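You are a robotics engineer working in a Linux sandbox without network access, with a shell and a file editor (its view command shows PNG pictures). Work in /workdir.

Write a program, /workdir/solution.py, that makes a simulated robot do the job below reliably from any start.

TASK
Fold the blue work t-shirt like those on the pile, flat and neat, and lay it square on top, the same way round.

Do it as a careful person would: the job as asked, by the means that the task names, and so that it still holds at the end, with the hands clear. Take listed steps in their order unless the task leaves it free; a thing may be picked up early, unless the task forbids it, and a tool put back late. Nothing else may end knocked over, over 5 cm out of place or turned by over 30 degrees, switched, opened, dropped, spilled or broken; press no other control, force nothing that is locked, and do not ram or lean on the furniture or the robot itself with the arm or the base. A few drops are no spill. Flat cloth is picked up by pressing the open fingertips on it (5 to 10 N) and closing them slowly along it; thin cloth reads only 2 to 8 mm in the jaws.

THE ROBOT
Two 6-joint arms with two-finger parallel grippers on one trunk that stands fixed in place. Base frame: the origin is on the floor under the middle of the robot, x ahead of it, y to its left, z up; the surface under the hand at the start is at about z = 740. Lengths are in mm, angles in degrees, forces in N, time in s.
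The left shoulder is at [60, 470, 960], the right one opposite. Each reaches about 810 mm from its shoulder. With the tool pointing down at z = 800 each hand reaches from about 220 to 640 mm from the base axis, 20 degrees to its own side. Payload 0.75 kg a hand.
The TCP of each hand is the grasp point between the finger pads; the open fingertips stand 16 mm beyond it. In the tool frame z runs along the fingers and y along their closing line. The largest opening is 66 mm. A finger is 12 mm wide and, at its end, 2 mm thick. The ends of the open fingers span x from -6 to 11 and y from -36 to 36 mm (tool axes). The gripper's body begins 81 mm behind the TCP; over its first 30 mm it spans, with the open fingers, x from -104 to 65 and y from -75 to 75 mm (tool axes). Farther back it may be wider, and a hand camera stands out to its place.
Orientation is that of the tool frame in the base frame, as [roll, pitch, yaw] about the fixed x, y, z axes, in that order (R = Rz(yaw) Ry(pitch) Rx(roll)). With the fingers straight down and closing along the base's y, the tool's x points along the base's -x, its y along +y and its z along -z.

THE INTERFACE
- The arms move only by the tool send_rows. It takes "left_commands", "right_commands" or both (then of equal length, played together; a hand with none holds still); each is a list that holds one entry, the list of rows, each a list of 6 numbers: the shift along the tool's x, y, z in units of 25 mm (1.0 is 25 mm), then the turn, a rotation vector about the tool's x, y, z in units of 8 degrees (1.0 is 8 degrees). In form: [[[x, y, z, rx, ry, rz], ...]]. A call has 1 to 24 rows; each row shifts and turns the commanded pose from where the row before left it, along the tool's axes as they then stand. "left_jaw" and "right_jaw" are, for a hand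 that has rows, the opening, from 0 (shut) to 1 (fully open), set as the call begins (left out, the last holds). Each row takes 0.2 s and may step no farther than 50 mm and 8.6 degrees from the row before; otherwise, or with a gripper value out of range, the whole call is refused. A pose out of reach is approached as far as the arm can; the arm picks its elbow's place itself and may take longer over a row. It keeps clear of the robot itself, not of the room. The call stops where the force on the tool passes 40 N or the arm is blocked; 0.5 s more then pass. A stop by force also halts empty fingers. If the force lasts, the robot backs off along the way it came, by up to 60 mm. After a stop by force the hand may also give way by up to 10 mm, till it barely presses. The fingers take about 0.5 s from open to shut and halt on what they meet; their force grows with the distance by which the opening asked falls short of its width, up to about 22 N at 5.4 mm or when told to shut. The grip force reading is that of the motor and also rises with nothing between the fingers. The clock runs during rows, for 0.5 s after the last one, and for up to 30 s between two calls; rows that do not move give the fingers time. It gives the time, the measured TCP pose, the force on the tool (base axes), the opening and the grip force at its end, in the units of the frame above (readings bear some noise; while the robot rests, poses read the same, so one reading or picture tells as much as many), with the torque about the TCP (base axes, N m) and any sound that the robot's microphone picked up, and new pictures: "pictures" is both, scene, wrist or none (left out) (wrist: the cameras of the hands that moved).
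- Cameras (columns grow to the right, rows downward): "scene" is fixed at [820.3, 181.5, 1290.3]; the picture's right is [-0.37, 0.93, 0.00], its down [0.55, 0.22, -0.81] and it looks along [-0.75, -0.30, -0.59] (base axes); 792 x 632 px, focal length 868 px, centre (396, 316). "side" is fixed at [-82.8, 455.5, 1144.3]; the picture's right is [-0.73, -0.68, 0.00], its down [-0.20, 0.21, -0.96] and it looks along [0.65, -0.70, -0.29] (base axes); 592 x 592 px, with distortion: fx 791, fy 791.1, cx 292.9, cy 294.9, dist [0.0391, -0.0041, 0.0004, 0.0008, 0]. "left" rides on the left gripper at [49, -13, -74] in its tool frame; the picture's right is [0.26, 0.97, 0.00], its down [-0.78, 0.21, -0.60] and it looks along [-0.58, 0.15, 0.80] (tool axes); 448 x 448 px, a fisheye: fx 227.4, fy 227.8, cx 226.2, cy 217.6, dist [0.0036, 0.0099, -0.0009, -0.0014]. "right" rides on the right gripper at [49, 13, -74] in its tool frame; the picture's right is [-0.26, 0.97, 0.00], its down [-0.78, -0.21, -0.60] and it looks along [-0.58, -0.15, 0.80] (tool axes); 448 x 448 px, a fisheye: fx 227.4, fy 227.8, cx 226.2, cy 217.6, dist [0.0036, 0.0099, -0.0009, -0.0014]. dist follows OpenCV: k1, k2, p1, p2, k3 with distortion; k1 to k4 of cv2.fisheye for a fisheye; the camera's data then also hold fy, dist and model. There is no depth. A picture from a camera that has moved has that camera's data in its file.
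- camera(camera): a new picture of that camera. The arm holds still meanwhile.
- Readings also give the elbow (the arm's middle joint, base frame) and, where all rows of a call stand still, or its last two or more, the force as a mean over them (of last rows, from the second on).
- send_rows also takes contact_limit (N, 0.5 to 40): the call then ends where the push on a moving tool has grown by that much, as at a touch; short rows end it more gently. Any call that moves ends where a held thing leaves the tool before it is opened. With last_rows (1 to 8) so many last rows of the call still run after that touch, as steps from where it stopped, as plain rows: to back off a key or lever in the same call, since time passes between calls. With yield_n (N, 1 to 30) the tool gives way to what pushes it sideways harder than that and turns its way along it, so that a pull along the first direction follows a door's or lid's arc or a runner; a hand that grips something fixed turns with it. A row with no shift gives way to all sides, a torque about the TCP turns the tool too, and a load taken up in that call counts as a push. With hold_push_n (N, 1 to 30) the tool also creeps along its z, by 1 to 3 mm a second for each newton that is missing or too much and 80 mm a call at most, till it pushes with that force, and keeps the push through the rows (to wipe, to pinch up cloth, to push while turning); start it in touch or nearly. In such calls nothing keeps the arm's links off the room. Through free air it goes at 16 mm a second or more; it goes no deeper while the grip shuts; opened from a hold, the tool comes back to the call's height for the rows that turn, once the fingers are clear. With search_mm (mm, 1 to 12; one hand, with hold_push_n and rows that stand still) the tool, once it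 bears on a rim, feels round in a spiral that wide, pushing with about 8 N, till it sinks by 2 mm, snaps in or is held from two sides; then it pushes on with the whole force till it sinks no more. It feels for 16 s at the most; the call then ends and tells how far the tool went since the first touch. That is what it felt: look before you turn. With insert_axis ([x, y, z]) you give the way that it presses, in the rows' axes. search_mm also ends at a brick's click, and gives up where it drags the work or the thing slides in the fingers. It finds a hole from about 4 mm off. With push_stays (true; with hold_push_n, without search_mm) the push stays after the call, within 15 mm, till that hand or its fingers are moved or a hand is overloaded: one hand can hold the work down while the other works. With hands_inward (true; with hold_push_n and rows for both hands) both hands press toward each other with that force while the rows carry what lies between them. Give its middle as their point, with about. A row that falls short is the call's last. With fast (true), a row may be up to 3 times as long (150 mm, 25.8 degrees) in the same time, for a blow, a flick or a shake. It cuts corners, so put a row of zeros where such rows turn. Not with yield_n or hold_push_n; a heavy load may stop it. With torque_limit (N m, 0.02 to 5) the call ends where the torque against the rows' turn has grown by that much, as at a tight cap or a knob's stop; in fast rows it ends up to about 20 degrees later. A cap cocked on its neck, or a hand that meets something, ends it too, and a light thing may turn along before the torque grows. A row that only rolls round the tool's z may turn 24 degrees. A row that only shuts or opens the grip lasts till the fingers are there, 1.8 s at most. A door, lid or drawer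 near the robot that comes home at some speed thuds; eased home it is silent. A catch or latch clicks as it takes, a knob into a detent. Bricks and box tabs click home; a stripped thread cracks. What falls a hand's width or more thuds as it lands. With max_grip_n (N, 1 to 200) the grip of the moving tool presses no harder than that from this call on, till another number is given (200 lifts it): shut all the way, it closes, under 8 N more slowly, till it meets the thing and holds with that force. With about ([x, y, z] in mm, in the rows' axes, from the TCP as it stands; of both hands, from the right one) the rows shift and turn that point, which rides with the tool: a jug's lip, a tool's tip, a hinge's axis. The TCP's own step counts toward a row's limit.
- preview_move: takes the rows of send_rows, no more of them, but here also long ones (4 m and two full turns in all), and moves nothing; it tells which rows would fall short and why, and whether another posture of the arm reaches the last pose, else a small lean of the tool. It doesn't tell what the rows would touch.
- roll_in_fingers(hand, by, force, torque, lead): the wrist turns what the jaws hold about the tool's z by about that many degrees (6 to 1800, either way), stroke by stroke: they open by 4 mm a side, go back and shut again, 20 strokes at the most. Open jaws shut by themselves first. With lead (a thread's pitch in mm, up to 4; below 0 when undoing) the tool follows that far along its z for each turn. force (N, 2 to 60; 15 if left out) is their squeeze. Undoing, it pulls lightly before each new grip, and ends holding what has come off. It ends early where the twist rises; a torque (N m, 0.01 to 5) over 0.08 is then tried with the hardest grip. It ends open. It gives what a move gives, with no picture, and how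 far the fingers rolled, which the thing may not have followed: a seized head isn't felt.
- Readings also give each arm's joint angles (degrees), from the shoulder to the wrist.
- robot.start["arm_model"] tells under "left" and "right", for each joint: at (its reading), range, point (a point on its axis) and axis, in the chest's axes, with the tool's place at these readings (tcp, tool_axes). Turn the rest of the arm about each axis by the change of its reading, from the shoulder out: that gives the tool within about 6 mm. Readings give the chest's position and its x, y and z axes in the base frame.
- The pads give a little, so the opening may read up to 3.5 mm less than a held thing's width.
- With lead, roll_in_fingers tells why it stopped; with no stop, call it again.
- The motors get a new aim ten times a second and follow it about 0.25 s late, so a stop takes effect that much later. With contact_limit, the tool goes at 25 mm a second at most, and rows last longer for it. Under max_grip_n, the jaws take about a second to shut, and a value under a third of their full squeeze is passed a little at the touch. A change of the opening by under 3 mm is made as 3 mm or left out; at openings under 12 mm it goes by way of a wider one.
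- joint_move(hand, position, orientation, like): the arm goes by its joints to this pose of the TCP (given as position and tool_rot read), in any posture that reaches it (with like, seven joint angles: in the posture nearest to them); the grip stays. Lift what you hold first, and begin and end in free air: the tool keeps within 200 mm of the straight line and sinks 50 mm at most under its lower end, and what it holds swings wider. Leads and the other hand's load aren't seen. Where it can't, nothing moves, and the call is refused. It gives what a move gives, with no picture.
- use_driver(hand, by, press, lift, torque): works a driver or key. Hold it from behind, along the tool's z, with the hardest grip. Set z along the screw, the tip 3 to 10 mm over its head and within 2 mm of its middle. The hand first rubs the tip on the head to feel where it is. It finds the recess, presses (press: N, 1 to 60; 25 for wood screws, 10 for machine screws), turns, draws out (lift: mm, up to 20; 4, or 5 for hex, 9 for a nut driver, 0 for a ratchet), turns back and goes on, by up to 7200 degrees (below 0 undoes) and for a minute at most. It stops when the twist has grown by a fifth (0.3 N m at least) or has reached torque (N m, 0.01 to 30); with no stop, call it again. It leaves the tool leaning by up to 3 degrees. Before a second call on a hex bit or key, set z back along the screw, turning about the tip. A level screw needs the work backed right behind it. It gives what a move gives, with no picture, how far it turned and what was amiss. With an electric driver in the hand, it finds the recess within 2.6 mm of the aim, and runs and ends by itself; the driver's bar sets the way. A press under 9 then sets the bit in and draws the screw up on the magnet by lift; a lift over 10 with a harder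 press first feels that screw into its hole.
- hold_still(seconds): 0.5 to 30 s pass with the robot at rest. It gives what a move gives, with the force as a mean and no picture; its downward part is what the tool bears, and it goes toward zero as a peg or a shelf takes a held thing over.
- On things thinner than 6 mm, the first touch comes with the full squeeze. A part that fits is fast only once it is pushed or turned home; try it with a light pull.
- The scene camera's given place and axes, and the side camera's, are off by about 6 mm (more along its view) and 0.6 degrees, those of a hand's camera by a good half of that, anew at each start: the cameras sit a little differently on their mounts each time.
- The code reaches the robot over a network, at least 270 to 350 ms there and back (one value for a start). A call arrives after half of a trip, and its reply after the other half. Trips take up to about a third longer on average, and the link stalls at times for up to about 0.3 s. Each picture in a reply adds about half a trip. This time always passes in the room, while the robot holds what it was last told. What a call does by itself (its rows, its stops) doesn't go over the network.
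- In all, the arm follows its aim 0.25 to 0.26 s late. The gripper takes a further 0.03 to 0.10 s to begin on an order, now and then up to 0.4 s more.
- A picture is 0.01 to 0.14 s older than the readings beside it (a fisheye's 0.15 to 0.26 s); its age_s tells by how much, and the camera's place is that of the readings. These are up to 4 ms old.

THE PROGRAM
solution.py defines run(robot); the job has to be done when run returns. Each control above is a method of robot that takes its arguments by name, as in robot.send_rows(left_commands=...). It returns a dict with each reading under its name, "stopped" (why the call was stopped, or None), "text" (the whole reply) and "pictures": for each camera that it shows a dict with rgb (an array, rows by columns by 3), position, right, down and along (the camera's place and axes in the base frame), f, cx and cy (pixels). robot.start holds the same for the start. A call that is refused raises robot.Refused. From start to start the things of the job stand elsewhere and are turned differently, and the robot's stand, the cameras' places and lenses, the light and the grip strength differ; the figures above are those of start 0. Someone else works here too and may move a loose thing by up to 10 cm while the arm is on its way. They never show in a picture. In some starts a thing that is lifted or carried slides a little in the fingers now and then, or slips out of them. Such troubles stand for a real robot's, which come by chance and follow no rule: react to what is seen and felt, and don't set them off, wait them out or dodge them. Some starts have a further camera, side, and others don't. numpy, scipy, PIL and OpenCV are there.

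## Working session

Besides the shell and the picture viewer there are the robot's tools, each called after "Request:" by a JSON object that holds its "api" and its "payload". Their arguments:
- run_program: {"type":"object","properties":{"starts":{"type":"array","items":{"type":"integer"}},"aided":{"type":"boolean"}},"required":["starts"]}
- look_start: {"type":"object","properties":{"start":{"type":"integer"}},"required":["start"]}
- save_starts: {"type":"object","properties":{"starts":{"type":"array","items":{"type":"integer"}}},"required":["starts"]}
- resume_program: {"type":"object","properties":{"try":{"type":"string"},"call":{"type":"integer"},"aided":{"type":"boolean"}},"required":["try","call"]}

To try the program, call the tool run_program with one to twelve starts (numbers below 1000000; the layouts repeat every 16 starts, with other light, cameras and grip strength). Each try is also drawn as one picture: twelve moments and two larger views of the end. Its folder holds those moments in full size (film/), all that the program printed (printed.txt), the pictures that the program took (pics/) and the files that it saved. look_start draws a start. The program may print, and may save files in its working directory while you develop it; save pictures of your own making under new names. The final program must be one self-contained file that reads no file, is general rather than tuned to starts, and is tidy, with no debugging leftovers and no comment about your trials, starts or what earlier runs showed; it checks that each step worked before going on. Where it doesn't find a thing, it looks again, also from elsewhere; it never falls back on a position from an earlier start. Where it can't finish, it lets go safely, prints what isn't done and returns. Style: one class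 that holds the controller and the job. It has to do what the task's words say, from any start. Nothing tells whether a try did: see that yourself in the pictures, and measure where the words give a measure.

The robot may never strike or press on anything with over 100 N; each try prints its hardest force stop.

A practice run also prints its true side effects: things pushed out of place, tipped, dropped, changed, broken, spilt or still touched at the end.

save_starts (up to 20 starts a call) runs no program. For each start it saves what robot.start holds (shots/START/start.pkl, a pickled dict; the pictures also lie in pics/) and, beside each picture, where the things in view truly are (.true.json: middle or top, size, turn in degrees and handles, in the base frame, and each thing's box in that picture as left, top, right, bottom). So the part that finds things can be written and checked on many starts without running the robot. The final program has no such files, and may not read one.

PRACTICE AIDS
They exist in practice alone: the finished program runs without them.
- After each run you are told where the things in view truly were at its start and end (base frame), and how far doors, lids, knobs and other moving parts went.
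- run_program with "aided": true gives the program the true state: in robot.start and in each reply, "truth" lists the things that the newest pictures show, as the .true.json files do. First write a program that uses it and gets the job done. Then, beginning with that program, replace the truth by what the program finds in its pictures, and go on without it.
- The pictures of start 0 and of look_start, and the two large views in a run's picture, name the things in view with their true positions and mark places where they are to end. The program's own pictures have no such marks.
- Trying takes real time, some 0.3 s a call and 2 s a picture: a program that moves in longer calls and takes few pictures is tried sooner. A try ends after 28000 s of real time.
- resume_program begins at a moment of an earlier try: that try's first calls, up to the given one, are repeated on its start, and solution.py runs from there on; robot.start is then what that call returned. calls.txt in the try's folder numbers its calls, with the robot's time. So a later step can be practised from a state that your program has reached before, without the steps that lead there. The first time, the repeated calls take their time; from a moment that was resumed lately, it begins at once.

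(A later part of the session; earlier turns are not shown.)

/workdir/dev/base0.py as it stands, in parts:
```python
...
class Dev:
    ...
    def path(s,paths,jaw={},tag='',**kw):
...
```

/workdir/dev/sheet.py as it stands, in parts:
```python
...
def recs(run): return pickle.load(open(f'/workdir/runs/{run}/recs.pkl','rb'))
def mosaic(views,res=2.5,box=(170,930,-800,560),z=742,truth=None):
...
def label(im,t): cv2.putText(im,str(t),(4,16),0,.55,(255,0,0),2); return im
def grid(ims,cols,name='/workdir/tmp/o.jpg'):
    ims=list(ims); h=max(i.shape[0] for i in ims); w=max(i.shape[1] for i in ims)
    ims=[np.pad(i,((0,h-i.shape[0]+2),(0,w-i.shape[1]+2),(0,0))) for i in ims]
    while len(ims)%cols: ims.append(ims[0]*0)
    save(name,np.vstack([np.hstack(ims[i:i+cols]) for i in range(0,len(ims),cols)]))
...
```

```bash
cd /workdir; cat dev/job.py
```

```text
    # ---- looking

    def eye_pose(self, hand, xy, yaw):
        """A pose whose camera has a clear view of the table around this point."""
        out = bearing(lifted(xy, 0) - self.shoulder[hand])
        for lean in range(0, 60, 2):
            axes = tool_axes(yaw, lean, out)
            tip = lifted(xy, CLOTH) - 390 * axes[:, 2]
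            if self.reachable(hand, tip, axes):
                break
        return tip, axes

    def look(self, poses):
        self.move(poses, hold=2, jaw=1.0, pictures="wrist")
        return self.views()

    def look_down(self, places, yaws=(0, 65)):
        if self.goal[next(iter(places))][1][1, 1] < 0.8:
            yaws = yaws[::-1]
        return [view for yaw in yaws for view in self.look(
            {hand: self.eye_pose(hand, xy, -SIDE[hand] * yaw) for hand, xy in places.items()})]

    def find(self, name, places, near, height, doubt=3, radius=265, without=None, views=()):
        """Measures the garment whose print is near the given point, looking from elsewhere until it shows."""
        views = list(views)
        for shift, yaws in (((0, 0), (0, 65)), ((-60, 90), (30, -25)), ((60, -90), (50, -10))):
            if places:
                views += self.look_down({hand: np.add(xy, shift) for hand, xy in places.items()}, yaws)
            marks = [p for p in self.prints(views, height, doubt) if np.linalg.norm(p[:2] - near) < 220]
            if marks:
                piece = self.piece_at(views, min(marks, key=lambda p: np.linalg.norm(p[:2] - near)), radius, without)
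                if piece:
                    piece.views = views
                    return piece
        raise Unfinished(f"I can't make out the {name}")

    def find_open(self, shirt, shift):
        """Measures the shirt while it is at its full length."""
        middle = shirt.middle + shift
        places = {hand: middle + SIDE[hand] * 215 * shirt.up for hand in HANDS}
        return self.find("shirt", places, shirt.mark + shift, CLOTH + 4, radius=620, without=self.pile)

    def find_folded(self, name, middle, height, **options):
        hand = "left" if middle[1] > 0 else "right"
        return self.find(name, {hand: middle}, middle, height, **options)

    def survey(self):
        """Finds the shirt and the pile, and learns the arms' and cameras' errors from the pictures."""
        views = self.views()
        for x, y, z, yaw, lean in ((380, 230, 1090, 0, -8), (500, 200, 980, 45, 10), (380, 250, 920, 75, 0),
                                   (560, 230, 920, -10, 15), (440, 450, 1110, 0, 0)):
            views += self.look({h: (np.array([x, SIDE[h] * y - 30, z]), tool_axes(-SIDE[h] * yaw, lean)) for h in HANDS})
        for x, y in ((400, 330), (560, 560), (330, 620), (None, None)):
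            marks = sorted(self.prints(views, TABLE + 20, 10), key=lambda p: abs(p[1]))
            if len(marks) >= 2:
                break
            if x is None:
                raise Unfinished("I can't find both the shirt and the pile")
            views += self.look_down({hand: (x, SIDE[hand] * y) for hand in HANDS})
        shirt, pile = marks[0][:2], marks[1][:2]
        way, apart = unit(shirt - pile), np.linalg.norm(shirt - pile)
        self.calibrate(views, lambda xy: np.abs((xy - pile) @ way - (apart + 460) / 2) < (apart + 140) / 2)
        self.pile = self.find_folded("pile", pile, TABLE + 30, doubt=20, views=views)
        return self.find("shirt", None, shirt, CLOTH, radius=620, without=self.pile, views=views)

    # ---- handling cloth

    def pinch(self, spots, closing, surface=CLOTH, still=None, opening=1.0, leans=((0, 0),)):
        """Presses the open fingertips on the cloth and closes them; the side toward `still` is not drawn in."""
        hands, drift = list(spots), {hand: 0.0 for hand in spots}

        def over(height):
            return {h: (poses[h][0] + UP * (self.level[h] + rim[h] + height) - drift[h], poses[h][1]) for h in hands}

        for lean in leans:
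            poses = {hand: self.pinch_pose(hand, spots[hand], closing, surface, x) for hand, x in zip(HANDS, lean)}
            if all(poses.values()):
                rim = {hand: 8.5 * abs(axes[2, 0]) for hand, (_, axes) in poses.items()}
                if self.is_clear(over(80), over(-14)):
                    break
        else:
            raise Unfinished("the shirt lies out of reach")
        self.note("lean", lean=lean, snap=False)
        self.move(over(80), jaw=opening)
        for push in (8, 10, 12):
            self.move(over(26), jaw=opening)
            drift = {h: (self.tip_pose(h)[0] - self.goal[h][0]) * [1, 1, 0] for h in poses}
            self.move(over(-4), step=14)
            for _ in range(3):
                lack = {h: np.clip((push - self.reading[h + "_wrist_force"][2]) / 1.2, 0, 5) for h in hands}
                if max(lack.values()) < 1.2:
                    break
                self.move({h: (self.goal[h][0] - UP * lack[h], self.goal[h][1]) for h in hands})
            if surface == CLOTH:
                self.level.update({h: np.clip(self.tip_pose(h)[0][2] - rim[h] - CLOTH, -8, 8) for h in hands})
            toward = {h: lifted(still[h], 0) if still else np.zeros(3) for h in hands}
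            slide = {h: toward[h] * abs(toward[h] @ poses[h][1][:, 1]) * 33 * opening for h in hands}
            if max(np.linalg.norm(s) for s in slide.values()) > 8:
                for share in (2 / 3, 1 / 3, 0):
                    self.move({h: (self.goal[h][0] + slide[h] / 3, self.goal[h][1]) for h in hands},
                              step=6, jaw=opening * share, max_grip_n=GRIP)
                self.move(self.shifted(hands, 0), jaw=0, max_grip_n=GRIP)
            else:
                self.move(self.shifted(hands, 0), hold=1, jaw=0, max_grip_n=GRIP)
            for hand in hands:
                self.goal[hand] = lifted(self.goal[hand][0] + drift[hand], surface), self.goal[hand][1]
            hands = [hand for hand in hands if not self.holds(hand)]
            if not hands:
                return
            self.move(over(25))
        raise Unfinished("the fingers don't catch the cloth")

    def holds(self, hand):
        return 1.3 < self.reading[hand + "_gripper_width"] < 25

    def carry(self, legs, step):
        if not self.move(*legs, step=step) or not all(self.holds(hand) for hand in HANDS):
            raise Unfinished("the cloth slipped or the arms were stopped: " + str(self.reading["stopped"]))

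    def release(self, away, opening=0.3):
        away = lifted(away, 0)
        self.move(self.shifted(HANDS, 0), jaw=opening)
        self.move(self.shifted(HANDS, 25 * away + 10 * UP), self.shifted(HANDS, 40 * away + 70 * UP), step=25)

    def sweep(self, way, legs, stretch=0.0, step=28):
        """Carries the pinched cloth through (distance along the way, height) points, held taut by the stretch."""
        grips = dict(self.goal)
        apart = unit(grips["left"][0] - grips["right"][0])[:2] * stretch
        self.carry([{h: (lifted(tip[:2] + far * way + SIDE[h] * apart, CLOTH + self.level[h] + high), axes)
                     for h, (tip, axes) in grips.items()} for far, high in legs], step)

    def hang_and_lay(self, angle, edge, laid_angle, surface, halves):
        """Lifts the shirt by its cross fold and lays it down, collar on top, with the hands ending at the edge."""
        grips = dict(self.goal)
        middle = (grips["left"][0] + grips["right"][0]) / 2
        span = np.linalg.norm(grips["left"][0] - grips["right"][0]) + self.V["taut"]
        collar, hem = halves

        def held(xy, facing, z, lean):
            return {h: (lifted(xy + SIDE[h] * span / 2 * heading(facing + 90), z + self.level[h]),
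                        tool_axes(bearing(axes[:, 1]) - 90 + facing - angle, lean, facing - SIDE[h] * 90))
                    for h, (_, axes) in grips.items()}

        way, top = heading(laid_angle), surface + collar + 12
        far = next((d for d in np.arange(collar - self.V["short"], 200, -5) if all(
            self.attains(h, *pose) for h, pose in held(edge + d * way, laid_angle, top, 10).items())), 200)
        start = edge + far * way
        rise = (start - middle[:2]) * [1, 0]
        self.carry([held(middle[:2] + 0.1 * rise, angle, middle[2] + 60, 22),
                    held(middle[:2] + 0.6 * rise, angle, top - 30, 22), held(start, laid_angle, top, 10)], 30)
        self.note("hung", far=far)
        self.carry([held(start - 8 * way, laid_angle, surface + hem - 10, 10),
                    held(edge + 30 * way, laid_angle, surface + 34, 0),
                    held(edge, laid_angle, surface + self.V["end"], 0)], 24)
        self.note("laid")
        self.release(self.V["away"] * way, self.V["open"])

    # ---- the steps of the job

    def spread(self, shirt):
        """Draws the far side outward, which pulls the ridges flat."""
        hem_corner = self.extent(shirt, 1, shirt.low + 10, shirt.low + 70)[1]
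        self.pinch({"left": self.spot(shirt, shirt.high - 105, shirt.sides[1] - 42),
                    "right": self.spot(shirt, shirt.low + 30, hem_corner - 35)}, shirt.angle - 90)
        self.sweep(shirt.right, ((10, 35), (105, 30)), step=25)
        self.release((0, 0), opening=0.6)
        return self.find_open(shirt, 50 * shirt.right)

    def fold_near_side(self, shirt):
        """Lifts the near fold line and draws it toward the robot, so that the near side falls under."""
        line = -self.pile.width / 2 + self.V["near"]
        spots = {"left": self.spot(shirt, shirt.high - 60, line), "right": self.spot(shirt, shirt.low + 25, line)}
        self.pinch(spots, shirt.angle - 90)
        end = FRONT + 8 - (spots["left"][0] + spots["right"][0]) / 2
        self.sweep(shirt.right, ((30, 70), (end + 235, 225), (end + 30, 30), (end, 14)), stretch=9)
        self.release(-0.3 * shirt.right)
        return self.find_open(shirt, (end + 30) * shirt.right)

    def fold_far_side(self, shirt):
        """The same from the other side, at the pile's width from the first fold."""
        spots = {}
        for hand, at, band in (("left", shirt.high - 60, shirt.high - 170), ("right", shirt.low + 25, shirt.low + 30)):
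            spots[hand] = self.spot(shirt, at, self.extent(shirt, 1, band, band + 90)[0] + self.pile.width)
        self.pinch(spots, shirt.angle - 90, still={hand: -shirt.right for hand in HANDS})
        end = np.mean([(spots[h] - self.goal[h][0][:2]) @ shirt.right for h in HANDS]) - 30
        self.sweep(shirt.right, ((end - 30, 60), (end - 150, 205), (end - 15, 45), (end + self.V["drag"], 16)), 10, 27)
        self.release(0.6 * shirt.right)
        return self.find_open(shirt, -50 * shirt.right)

    def fold_across(self, strip):
        """Folds the hem half under and sets the shirt down on the left, turned like the pile."""
        line = self.pile.low - self.V["fold"]
        near, far = self.extent(strip, 1, line - 40, line + 40)
        self.halves = strip.high - line - 20, line - strip.low - 20
        self.pinch({"left": self.spot(strip, line, near + 25), "right": self.spot(strip, line, far - 25)},
                   strip.angle, still={"left": strip.right, "right": -strip.right},
                   leans=((14, 18), (10, 20), (6, 24), (2, 28), (18, 24)))
        edge = np.array([FRONT + 5, PARK])
        self.hang_and_lay(strip.angle, edge, 0, CLOTH + 4, self.halves)
        return self.find_folded("folded shirt", edge + [160, 0], TABLE + 16)

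    def push_pile(self, pile, middle, angle):
        """Pushes the pile by one side toward this place, as far as one arm can, and returns where it should be.

        The fingertips slip if they push more than a little askew, so the rest of the offset is steered in a bow.
        """
        way = middle - pile.middle
        ahead, depth = max(((pile.angle + 90, pile.width), (pile.angle - 90, pile.width), (pile.angle, pile.length)),
                           key=lambda face: way @ heading(face[0]))
        length = max(way @ heading(ahead), 1.0)
        last_turn = np.clip(angle - pile.angle, -0.07 * length, 0.07 * length)
        askew = np.degrees(np.arctan2(way @ heading(ahead + 90), length)) - last_turn / 2
        slip = np.clip(askew, -9, 9)
        bow = np.clip((askew - slip) * np.pi / 2, -length / 30, length / 30)
        shares = np.linspace(0, 1, int(length / self.V["pstep"]) + 2)
        facings = ahead + last_turn * shares + bow * np.sin(np.pi * shares)
        track = np.vstack([[0, 0], np.cumsum(heading((facings[1:] + facings[:-1]) / 2 + slip).T, 0)])
        track = pile.middle + track * length / (track[-1] @ heading(ahead))

        def pose(hand, i, back=0.0, height=0.0):
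            behind = (depth / 2 + self.V["touch"]) * heading(facings[i] + slip) / np.cos(np.radians(slip))
            tip = lifted(track[i] - behind - back * heading(facings[i]), TABLE + 13 + self.level[hand] + height)
            return tip, tool_axes(facings[i], self.V["plean"], facings[i])

        def strain(hand, i, back=0.0):
            return self.limits(hand, *self.motor_pose(hand, *pose(hand, i, back)))[0]

        hand = min(HANDS, key=lambda h: max(strain(h, 0, 28), strain(h, min(5, len(track) - 1))))
        other = HANDS[hand == "left"]
        last = max(i for i in range(len(track)) if i == 0 or strain(hand, i) < 25)
        self.move({hand: pose(hand, 0, 28, 110), other: self.rest_pose(other)}, jaw=1.0)
        self.move({hand: pose(hand, 0, 28)}, step=30)
        self.follow({hand: [pose(hand, 0, 14)] + [pose(hand, i) for i in range(last + 1)]}, hold=1)
        self.move({hand: pose(hand, last, 30, 5)}, {hand: pose(hand, last, 45, 110)}, step=30)
        self.note("pushed", hand=hand, last=(last, len(track)), slip=slip, bow=bow, expect=track[last], facing=facings[last])
        return track[last]

    def rest_pose(self, hand):
        return np.array([380.0, 380.0 * SIDE[hand], 1080.0]), tool_axes()

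    def slide_pile(self, pile, middle, angle, slack, without=None):
        for _ in range(4):
            if np.all(np.abs(middle - pile.middle) < slack):
                break
            expected = self.push_pile(pile, middle, angle)
            pile = self.find_folded("pile", expected, pile.top, without=without)
        return pile

    def stack(self, shirt, pile):
        """Takes the folded shirt by its fold and lays it on the pile."""
        near, far = self.extent(shirt, 1, shirt.low + 20, shirt.low + 100)
        spots = {}
        for hand, at in (("left", near + 27), ("right", far - 27)):
            spots[hand] = self.spot(shirt, self.extent(shirt, 0, at - 10, at + 25)[0] + self.V["inset"], at)
        self.pinch(spots, shirt.angle, shirt.top - 12, opening=self.V["opening"], leans=((20, 20), (26, 26)))
        edge = self.spot(pile, pile.low + self.V["edge"], pile.sides.mean())
        self.hang_and_lay(shirt.angle, edge, pile.angle, pile.top + 8, self.halves)
        return self.find_folded("stacked shirt", pile.middle, pile.top + 16, doubt=6)

    def work(self):
        shirt = self.survey()
        shirt = self.spread(shirt)
        shirt = self.fold_near_side(shirt)
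        shirt = self.fold_far_side(shirt)
        shirt = self.fold_across(shirt)
        self.finish(shirt)

    def finish(self, shirt):
        home = self.find_folded("pile", self.pile.middle, self.pile.top)
        bench = np.array([FRONT - 20 + home.length / 2, shirt.middle[1] - home.width - 35])
        pile = self.slide_pile(home, bench, 0, (35, 25), shirt)
        shirt = self.find_folded("folded shirt", shirt.middle, shirt.top, without=pile)
        stack = self.stack(shirt, pile)
        self.slide_pile(stack, home.middle + stack.middle - pile.middle, home.angle + stack.angle - pile.angle, (25, 20))
        self.move({hand: self.rest_pose(hand) for hand in HANDS})
```

```bash
cd /workdir; cat dev/devx.py dev/e7.py dev/build.sh dev/mk.sh dev/t1.py dev/show.py
```

```text
import pickle, time, traceback
np.set_printoptions(precision=1, suppress=True, linewidth=190)
LAYOUT={(392, 142, 976): 0, (282, 63, 1076): 1, (272, 99, 1072): 2, (332, 117, 991): 3, (380, 174, 985): 4, (287, 29, 1045): 5, (286, 34, 1048): 6, (344, 77, 1038): 7, (349, 229, 1038): 8, (330, 126, 1036): 9, (318, 154, 1026): 10, (340, 91, 975): 11, (325, 138, 1028): 12, (326, 262, 1072): 13, (332, 120, 1018): 14, (336, 105, 1024): 15}
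class Counted:
    def __init__(s,r): s.r=r; s.n=0; s.start=r.start; s.Refused=r.Refused
    def __getattr__(s,k):
        f=getattr(s.r,k)
        def g(**a): s.n+=1; return f(**a)
        return g
class Dev(ShirtFolder):
    def __init__(s,robot):
        s.logf=open('log.txt','w'); s.recs=[]; s.truth={}; s.snaps=True; s.cams=set(robot.start['pictures'])|{'scene'}
        super().__init__(Counted(robot))
        p=np.array(robot.start['left_position']); s.lay=LAYOUT[min(LAYOUT,key=lambda k:np.linalg.norm(p-k))]
        s.note_truth()
    def say(s,*a): print(*a,file=s.logf,flush=True)
    def note_truth(s,r=None):
        T=(r or s.reading).get('truth') or []; T=T['things'] if isinstance(T,dict) else T
        for t in T: s.truth['shirt' if 'work' in t['name'] else 'upper' if t['centre'][2]>760 else 'lower']={k:t[k] for k in t if k not in ('name','box')}|dict(t=s.reading['clock'])
    def stack_names(s): return '/'.join([f.name for f in traceback.extract_stack() if f.name in STEPS][-2:])
    def follow(s,paths,**k):
        ok=super().follow(paths,**k); r=s.reading; s.note_truth()
        extra=[l for l in r['text'].split('\n') if not l.startswith(('clock','left_','right_','chest','left joints allow','right joints allow','pictures','truth'))]
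        if any(extra): s.say('   TEXT',' | '.join(extra)[:900])
        for h in paths:
            p,R=s.tip_pose(h); g,G=s.goal[h]
            s.say(f"{s.stack_names():24s} #{s.robot.n} t={r['clock']:.1f} {h[0]} tip={p} err={p-g} lean={np.degrees(np.arccos(-R[2,2])):.0f} F={np.array(r[h+'_wrist_force'])} w={r[h+'_gripper_width']} g={r[h+'_gripper_force']} q={np.array(r[h+'_joint angles']).round()[[1,3,4,5,6]]} {r['stopped'] or ''}")
        return ok
    def keep(s,tag,views,piece=None):
        out=[]
        for v in views:
            o,A=s.camera_pose(v); c=dict(v['picture']); c.update(position=o,right=A[:,0],down=A[:,1],along=A[:,2]); out.append((v['name'],c))
        s.recs.append((tag,out,dict(s.truth,piece=piece and s.plain(piece)))); pickle.dump(s.recs,open('recs.pkl','wb'))
    @staticmethod
    def plain(p): return {k:np.round(v,2).tolist() for k,v in vars(p).items() if k not in ('cells','views')}
    def state(s,tag,**pieces):
        s.say('STATE',tag,repr(dict(call=s.robot.n,t=s.reading['clock'],joint_error={k:v.round(3).tolist() for k,v in s.joint_error.items()},mount_error={k:v.round(3).tolist() for k,v in s.mount_error.items()},level={h:float(v) for h,v in s.level.items()},halves=s.halves and [float(x) for x in s.halves],pile=s.pile and s.plain(s.pile),lay=s.lay,aim={h:(s.aim[h][0].round(2).tolist(),s.aim[h][1].round(6).tolist()) for h in HANDS},pieces={k:s.plain(p) for k,p in pieces.items()})))
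    def restore(s,S):
        mk=lambda d: SimpleNamespace(**{k:np.array(v) if isinstance(v,list) else v for k,v in d.items()})
        for k in ('joint_error','mount_error'): setattr(s,k,{h:np.array(v) for h,v in S[k].items()})
        s.level=S['level']; s.halves=S['halves']; s.pile=mk(S['pile']); s.lay=S['lay']; s.robot.n=S['call']
        s.aim={h:(np.array(p),Rotation.from_matrix(R).as_matrix()) for h,(p,R) in S['aim'].items()}; s.goal={h:s.true_tip(h,*s.aim[h]) for h in HANDS}
        return {k:mk(v) for k,v in S['pieces'].items()}
    def find(s,name,*a,**k):
        t=time.process_time(); p=super().find(name,*a,**k); tag=s.stack_names()+':'+name
        s.say(f"FOUND {tag} mark={p.mark} top={p.top:.1f} ang={p.angle:.1f} low={p.low:.0f} high={p.high:.0f} sides={p.sides} L={p.length:.0f} W={p.width:.0f} mid={p.middle} cpu={time.process_time()-t:.1f}")
        for k,v in s.truth.items(): s.say('TRUTH',k,v)
        s.keep(tag,p.views[-4:] if a[0] else p.views,p); s.state(tag,last=p); return p
    def calibrate(s,*a):
        r=super().calibrate(*a); s.say('cal',r,s.joint_error); return r
    def note(s,tag,snap=True,**k):
        s.say('NOTE',tag,k)
        if s.snaps and snap:
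            for c in ('scene','side'):
                if c in s.cams:
                    r=s.robot.camera(camera=c); s.note_truth(r); s.recs.append(('snap '+s.stack_names()+' '+tag,[(c,r['pictures'][c])],dict(s.truth)))
            pickle.dump(s.recs,open('recs.pkl','wb'))
            for k,v in s.truth.items(): s.say('TRUTH',k,v)
STEPS=('survey','spread','fold_near_side','fold_far_side','fold_across','push_pile','slide_pile','stack','finish','pinch','release','sweep','hang_and_lay','look')
BASE=dict(taut=12,short=20,end=16,away=-.3,open=.3,near=9,drag=8,fold=12,touch=6,plean=18,pstep=16,inset=22,opening=1.,edge=15)
def run(robot):
    d=Dev(robot); d.V=dict(BASE)
    d.V.update({4:dict(opening=1.,inset=22),8:dict(opening=.65,inset=12),13:dict(opening=1.,inset=36,taut=18),12:dict(opening=.8,inset=17),
                5:dict(opening=.8,inset=25,taut=18),7:dict(opening=.5,inset=14)}.get(d.lay,{})); d.say('V',d.V)
    try: d.work()
    except Unfinished as e: print('NOT DONE',e)
cd /workdir; cat dev/core.py dev/see.py dev/job.py dev/devx.py dev/$1.py > solution.py
# usage: mk.sh RUN TAG EXP  -> solution.py that restores the last STATE line with that tag
cd /workdir; cat dev/core.py dev/see.py dev/job.py dev/devx.py > solution.py
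L=$(grep -a "^STATE $2 " runs/$1/log.txt | tail -1 | sed "s/^[^{]*//")
echo "S=$L" >> solution.py
if [ -e shots/${1#*_start}/pics/000_side.png ]; then echo "CAMS={'scene','side'}" >> solution.py; else echo "CAMS={'scene'}" >> solution.py; fi
cat dev/$3.py >> solution.py
echo "$L" | cut -c1-30; python3 -m py_compile solution.py
def run(robot):
    d=Dev(robot); d.V=dict(BASE); p=d.restore(S)['last']; d.cams=CAMS
    p=d.find_folded('folded shirt',p.middle,p.top)
    for name,inside,at in (('edge',8,70),('top',45,70)):
        near,far=d.extent(p,1,at-20,at+20)
        spots={'left':d.spot(p,at,near+inside),'right':d.spot(p,at,far-inside)}
        d.say('TEST',name,spots)
        d.pinch(spots,p.angle-90,CLOTH+4,still={'left':p.right,'right':-p.right},leans=((20,20),(26,26)))
        d.move(d.shifted(HANDS,UP*100+[-20,0,0]),step=25,hold=2,pictures='wrist'); d.note(name+' low')
        d.move(d.shifted(HANDS,UP*190+[-150,0,0]),step=25,hold=2,pictures='wrist'); d.note(name+' high')
        d.move(d.shifted(HANDS,-UP*275+[170,0,0]),step=25); d.release((0,0),1.0)
        p=d.find_folded('folded shirt',p.middle,p.top)
import sys; sys.path.insert(0,'/workdir/dev')
from sheet import *
def around(V,T,half=(230,230),res=1.4,z=None):
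    p=T['piece']; m=p['middle']; z=z or (p['top']+max(742,p['top']-16))/2
    return mosaic([v for v in V if v[0] in('left','right')],res=res,box=(m[0]-half[0],m[0]+half[0],m[1]-half[1],m[1]+half[1]),z=z)
def pieces(runs,tags,cols,**k):
    out=[]
    for tag in tags:
        for r in runs:
            R=[x for x in recs(r) if x[0]==tag]
            if R: out.append(label(around(*R[-1][1:],**k),r[4:]+' '+tag.split(':')[0]))
    grid(out,cols)
def snaps(runs,tags,cols,cam='scene',scale=.55):
    out=[]
    for r in runs:
        for t,V,T in recs(r):
            if t.startswith('snap') and any(x in t for x in tags) and V[0][0]==cam: out.append(label(cv2.resize(V[0][1]['rgb'],None,fx=scale,fy=scale,interpolation=cv2.INTER_AREA),r[4:]+t[4:]))
    grid(out,cols)
```

View /workdir/start0/pics/000_scene.png

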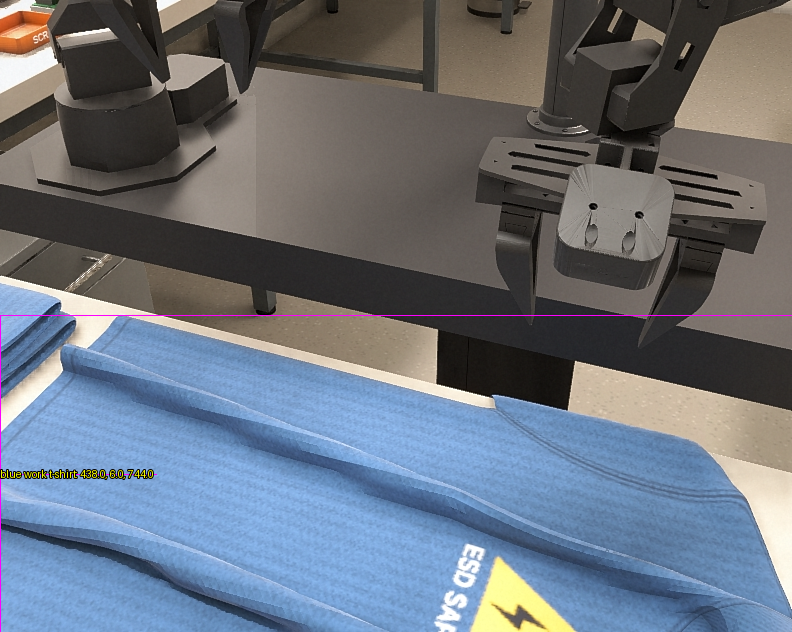

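```bash
cd /workdir; ls runs/012_start8 runs/012_start8/film; cat dev/sheet.py; grep -a "FOUND\|NOTE" runs/012_start8/log.txt | cut -c1-220; cat dev/fake.py
```

```text
runs/012_start8:
calls.txt
film
film.png
log.txt
pics
printed.txt
recs.pkl
solution.py

runs/012_start8/film:
00_0s.png
01_23s.png
02_43s.png
03_70s.png
04_97s.png
05_117s.png
06_140s.png
07_170s.png
08_203s.png
09_231s.png
10_267s.png
11_302s.png
import sys; sys.path.insert(0,'/workdir/dev')
from vis import *
def recs(run): return pickle.load(open(f'/workdir/runs/{run}/recs.pkl','rb'))
def mosaic(views,res=2.5,box=(170,930,-800,560),z=742,truth=None):
    acc=0; wt=0
    x0,x1,y0,y1=box
    xs=np.arange(x1,x0,-res); ys=np.arange(y1,y0,-res)
    P=np.stack([*np.meshgrid(xs,ys,indexing='ij'),np.full((len(xs),len(ys)),z)],-1)
    for n,c in views:
        u,v,ok=project(c,P); h,w=c['rgb'].shape[:2]
        ok&=(u>2)&(v>2)&(u<w-3)&(v<h-3)
        if c.get('model')=='fisheye': ok&=np.hypot(u-c['cx'],v-c['cy'])<236
        im=cv2.remap(c['rgb'],u.astype('f4'),v.astype('f4'),cv2.INTER_LINEAR).astype('f4')
        dark=((c['rgb'].max(2)<75)&(c['rgb'][...,2].astype(int)-c['rgb'][...,0]<22)).astype('u1'); dark=cv2.dilate(cv2.morphologyEx(dark,cv2.MORPH_OPEN,np.ones((3,3))),np.ones((7,7)))
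        dk=cv2.remap(dark,u.astype('f4'),v.astype('f4'),cv2.INTER_NEAREST)
        d=P-c['position']; s=(-d[...,2]/np.linalg.norm(d,axis=-1))**14*(1 if n in('left','right') else .02)*ok*np.where(dk,1e-7,1)
        acc=acc+im*s[...,None]; wt=wt+s
    im=(acc/(wt[...,None]+1e-30)).astype('u1'); o=im.copy()
    for x in range(200,1000,100): r=int((x1-x)/res); cv2.line(o,(0,r),(len(ys),r),(255,0,0),1)
    for y in range(-800,700,100): q=int((y1-y)/res); cv2.line(o,(q,0),(q,len(xs)),(255,0,0),1+(y==0))
    im=cv2.addWeighted(im,.8,o,.2,0)
    if truth:
        for p in truth['own_corners']+[truth['neck']]: cv2.circle(im,(int((y1-p[1])/res),int((x1-p[0])/res)),3,(255,0,255),-1)
    return im
def label(im,t): cv2.putText(im,str(t),(4,16),0,.55,(255,0,0),2); return im
def grid(ims,cols,name='/workdir/tmp/o.jpg'):
    ims=list(ims); h=max(i.shape[0] for i in ims); w=max(i.shape[1] for i in ims)
    ims=[np.pad(i,((0,h-i.shape[0]+2),(0,w-i.shape[1]+2),(0,0))) for i in ims]
    while len(ims)%cols: ims.append(ims[0]*0)
    save(name,np.vstack([np.hstack(ims[i:i+cols]) for i in range(0,len(ims),cols)]))
def tops(runs,tags,cols=3,**k):
    out=[]
    for r in runs:
        for t,V,T in recs(r):
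            if t in tags: out.append(label(mosaic(V,truth=T,**k),r[4:]+' '+t))
    grid(out,cols)
FOUND survey:pile mark=[ 430.9 -491.6] top=769.7 ang=-1.0 low=-154 high=203 sides=[-143.3  138.1] L=357 W=281 mid=[ 455.8 -489.5] cpu=1.1
FOUND survey:shirt mark=[446.  171.1] top=742.3 ang=89.4 low=-480 high=209 sides=[-204.   185.7] L=689 W=390 mid=[435.4  35.8] cpu=0.9
NOTE lean {'lean': (0, 0)}
FOUND spread:shirt mark=[520.7 172. ] top=745.2 ang=90.6 low=-477 high=203 sides=[-249.8  215.8] L=680 W=466 mid=[505.1  35.2] cpu=0.6
NOTE lean {'lean': (0, 0)}
FOUND fold_near_side:shirt mark=[378.5 169.1] top=746.0 ang=89.8 low=-478 high=208 sides=[-136.3  238.9] L=685 W=375 mid=[429.4  34. ] cpu=0.4
NOTE lean {'lean': (0, 0)}
FOUND fold_far_side:shirt mark=[385.4 165.5] top=748.5 ang=89.8 low=-477 high=209 sides=[-140.6  141.6] L=685 W=282 mid=[385.5  31.5] cpu=0.6
NOTE lean {'lean': (14, 18)}
NOTE hung {'far': np.float64(299.2303337065738)}
NOTE laid {}
FOUND fold_across:folded shirt mark=[407.1 208.7] top=756.0 ang=-0.6 low=-168 high=182 sides=[-162.4  160.4] L=350 W=323 mid=[413.9 209.7] cpu=0.3
FOUND finish:pile mark=[ 431.2 -491.5] top=769.9 ang=-0.8 low=-154 high=204 sides=[-139.1  138.2] L=358 W=277 mid=[ 456.4 -491.5] cpu=0.3
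NOTE pushed {'hand': 'right', 'last': (25, 26), 'slip': np.float64(5.602593454668916), 'bow': np.float64(0.0), 'expect': array([ 421. , -102.7]), 'facing': np.float64(90.0)}
FOUND finish/slide_pile:pile mark=[ 413.8 -102.3] top=770.1 ang=-2.2 low=-154 high=203 sides=[-142.8  140.5] L=358 W=283 mid=[ 438.3 -102.1] cpu=0.3
FOUND finish:folded shirt mark=[407.2 209.9] top=756.2 ang=-3.0 low=-168 high=181 sides=[-160.8  160.3] L=348 W=321 mid=[413.9 209.9] cpu=0.3
NOTE lean {'lean': (20, 20)}
NOTE hung {'far': np.float64(334.2303337065738)}
NOTE laid {}
FOUND finish/stack:stacked shirt mark=[419.  -97.1] top=786.8 ang=-2.0 low=-172 high=213 sides=[-171.   170.3] L=385 W=341 mid=[439.4 -97.4] cpu=0.3
NOTE pushed {'hand': 'left', 'last': (9, 26), 'slip': np.float64(3.957234164947482), 'bow': np.float64(0.0), 'expect': array([ 444.8, -237.6]), 'facing': np.float64(-91.496)}
FOUND finish/slide_pile:pile mark=[ 430.7 -206.9] top=787.0 ang=3.2 low=-173 high=211 sides=[-163.3  169.4] L=385 W=333 mid=[ 449.9 -208.9] cpu=0.3
NOTE pushed {'hand': 'right', 'last': (18, 19), 'slip': np.float64(0.2577499620513799), 'bow': np.float64(0.0), 'expect': array([ 457.5, -486.8]), 'facing': np.float64(-90.6)}
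FOUND finish/slide_pile:pile mark=[ 439.4 -459.5] top=787.1 ang=-2.8 low=-173 high=211 sides=[-163.3  169.4] L=384 W=333 mid=[ 458.3 -463.4] cpu=0.4
NOTE pushed {'hand': 'right', 'last': (2, 3), 'slip': np.float64(0.0011506242091398056), 'bow': np.float64(0.0), 'expect': array([ 457.5, -486.8]), 'facing': np.float64(-91.16591473917053)}
FOUND finish/slide_pile:pile mark=[ 438.7 -460.3] top=787.2 ang=-2.4 low=-173 high=211 sides=[-162.8  169.2] L=384 W=332 mid=[ 457.6 -464.3] cpu=0.4
NOTE pushed {'hand': 'right', 'last': (2, 3), 'slip': np.float64(1.1975610499021898), 'bow': np.float64(0.0), 'expect': array([ 457.5, -486.8]), 'facing': np.float64(-90.82751615978937)}
FOUND finish/slide_pile:pile mark=[ 438.5 -460.7] top=787.3 ang=-2.8 low=-173 high=210 sides=[-164.5  168.8] L=383 W=333 mid=[ 457.  -463.7] cpu=0.3
# kinematics-only stand-in with drawn pictures, to catch coding errors and poses out of reach
import sys,pickle,json,os,numpy as np,cv2
from scipy.spatial.transform import Rotation as Rot
PILE={0:(441,-531,-89),1:(465,-625,-88),2:(450,-526,-87),4:(513,-540,-90),5:(516,-625,-90),6:(456,-632,-91),12:(551,-494,-88),13:(440,-437,-90),10:(433,-478,-89)}
def hd(a): return np.array([np.cos(np.radians(a)),np.sin(np.radians(a))])
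class Fake:
    class Refused(Exception): pass
    def __init__(s,n):
        s.start=pickle.load(open(f'/workdir/shots/{n}/start.pkl','rb')); oy=json.load(open(f'/workdir/shots/{n}/pics/000_right.true.json'))['things'][0]['centre'][1]
        s.st=dict(s.start); s.P={h:(np.array(s.st[h+'_position']),Rot.from_euler('xyz',s.st[h+'_tool_rot'],degrees=True).as_matrix()) for h in ('left','right')}; s.n=0
        s.rel={h:(s.P[h][1].T@(np.array(c['position'])-s.P[h][0]),s.P[h][1].T@np.array([c['right'],c['down'],c['along']]).T,c) for h,c in s.start['pictures'].items() if h in s.P}
        x,y,a=PILE.get(n,(480,oy-540,-89))
        s.shirt=dict(mark=np.array([447,oy+115.]),a=90,low=-480,sides=(-205,185),z=742); s.pile=dict(mark=np.array([x-25.,y]),a=a+90,low=-155,sides=(-143,143),z=774)
        s.start=dict(s.start,pictures={h:s.draw(h) for h in s.P}); s.st=dict(s.start)
    def draw(s,h):
        t,A,c=s.rel[h]; p,R=s.P[h]; o=p+R@t; A=R@A
        v,u=np.indices((448,448)); a=(u-c['cx'])/c['f']; b=(v-c['cy'])/c['fy']; r=np.hypot(a,b)+1e-9; th=r
        for _ in range(3): th=r/np.polyval([*c['dist'][::-1],1],th**2)
        d=np.dstack([np.sin(th)*a/r,np.sin(th)*b/r,np.cos(th)])@A.T; im=np.zeros((448,448,3),'u1')+np.uint8([205,190,172])
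        for q in sorted((s.shirt,s.pile),key=lambda q:q['z']):
            xy=o[:2]+d[...,:2]*((q['z']-o[2])/np.minimum(d[...,2],-1e-3))[...,None]-q['mark']; U=xy@hd(q['a']); W=xy@hd(q['a']-90)
            im[(U>q['low'])&(U<207-np.abs(np.abs(W)-70)*.3)&(W>q['sides'][0])&(W<q['sides'][1])]=(90,125,170)
            im[(U>-27)&(np.abs(W)<(54-U)*.58)]=(235,210,95)
        return dict(c,rgb=im,position=o.tolist(),right=A[:,0].tolist(),down=A[:,1].tolist(),along=A[:,2].tolist())
    def send_rows(s,**k):
        s.st=dict(s.st,pictures={}); s.n+=1
        for h in s.P:
            if h+'_commands' not in k: continue
            p,R=s.P[h]; rows=k[h+'_commands'][0]; assert 1<=len(rows)<=24
            for r in rows:
                assert np.linalg.norm(r[:3])<=2 and np.linalg.norm(r[3:])*8<=8.6,r
                p=p+R@r[:3]*25; R=R@Rot.from_rotvec(np.radians(r[3:])*8).as_matrix()
            s.P[h]=p,R; s.st[h+'_position']=p.tolist(); s.st[h+'_tool_rot']=Rot.from_matrix(R).as_euler('xyz',degrees=True).tolist(); s.st[h+'_wrist_force']=[0,0,8]
            if h+'_jaw' in k: s.st[h+'_gripper_width']=max(3,66*k[h+'_jaw'])
            if k.get('pictures'): s.st['pictures'][h]=s.draw(h)
        s.st['text']=''; s.st['clock']+=len(rows)*.2+.85
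        return s.st
    def camera(s,camera): return dict(pictures={camera:None})
    def preview_move(s,**k): return dict(text='every row is in reach')
def hook(C,f):
    def wrap(name,fn):
        old=getattr(C,name)
        def new(s,*a,**k):
            r=old(s,*a,**k); fn(s,r,*a,**k); return r
        setattr(C,name,new)
    n=[0]
    def swept(s,r,*a,**k):
        x,sides=[(518,(-242,195)),(392,(-146,240)),(398,(-150,137))][min(2,n[0])]; n[0]+=1; f.shirt['mark'][0]=x; f.shirt['sides']=sides
    def laid(s,r,angle,edge,a,surface,*x,**k): f.shirt.update(mark=edge+150*hd(a),a=a,low=-163,z=surface+10)
    def pushed(s,r,pile,*a,**k):
        for q in (f.shirt,f.pile):
            if np.linalg.norm(q['mark']-pile.mark)<60: q['mark']=q['mark']+r-pile.middle
    wrap('sweep',swept); wrap('hang_and_lay',laid); wrap('push_pile',pushed)
if __name__=='__main__':
    src=open('/workdir/solution.py').read(); os.makedirs('/workdir/tmp/f',exist_ok=True); os.chdir('/workdir/tmp/f')
    for n in sys.argv[1:]:
        g={}; exec(compile(src,'solution.py','exec'),g); f=Fake(int(n)); hook(g['ShirtFolder'],f); g['run'](f); print('calls',f.n,'clock',round(f.st['clock']))
```

```bash
cd /workdir; python3 -c "
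import sys; sys.path.insert(0,'dev')
from show import *
R=recs('012_start8')
out=[]
for t,V,T in R:
    if t in ('survey:shirt','spread:shirt','fold_near_side:shirt','fold_far_side:shirt'):
        out.append(label(mosaic([v for v in V if v[0] in ('left','right')],res=2.0,box=(170,830,-700,620)),t))
grid(out,2)
"; grep -a TRUTH runs/012_start8/log.txt | head -3 | cut -c1-900; cat runs/012_start8/printed.txt | head -20
```

```text
TRUTH shirt {'centre': [438.0, 56.0, 744.0], 'corners': [[238.0, -314.0, 742.0], [611.0, -303.0, 754.0], [620.0, 318.0, 745.0], [212.0, 277.0, 738.0]], 'top_z': 781.0, 'own_corners': [[238.0, -314.0, 742.0], [605.0, -302.0, 742.0], [695.0, 250.0, 742.0], [211.0, 228.0, 658.0]], 'lies_open': 0.78, 'neck': [445.0, 366.0, 742.0], 't': 21.1}
TRUTH upper {'centre': [461.0, -492.0, 769.0], 'size': [286.0, 372.0, 20.0], 'yaw': -90.0, 'tilt': 0, 'foot_top_z': [760.0, 779.0], 't': 21.1}
TRUTH lower {'centre': [455.0, -486.0, 750.0], 'size': [286.0, 372.0, 20.0], 'yaw': -92.0, 'tilt': 0, 'foot_top_z': [740.0, 760.0], 't': 21.1}
```

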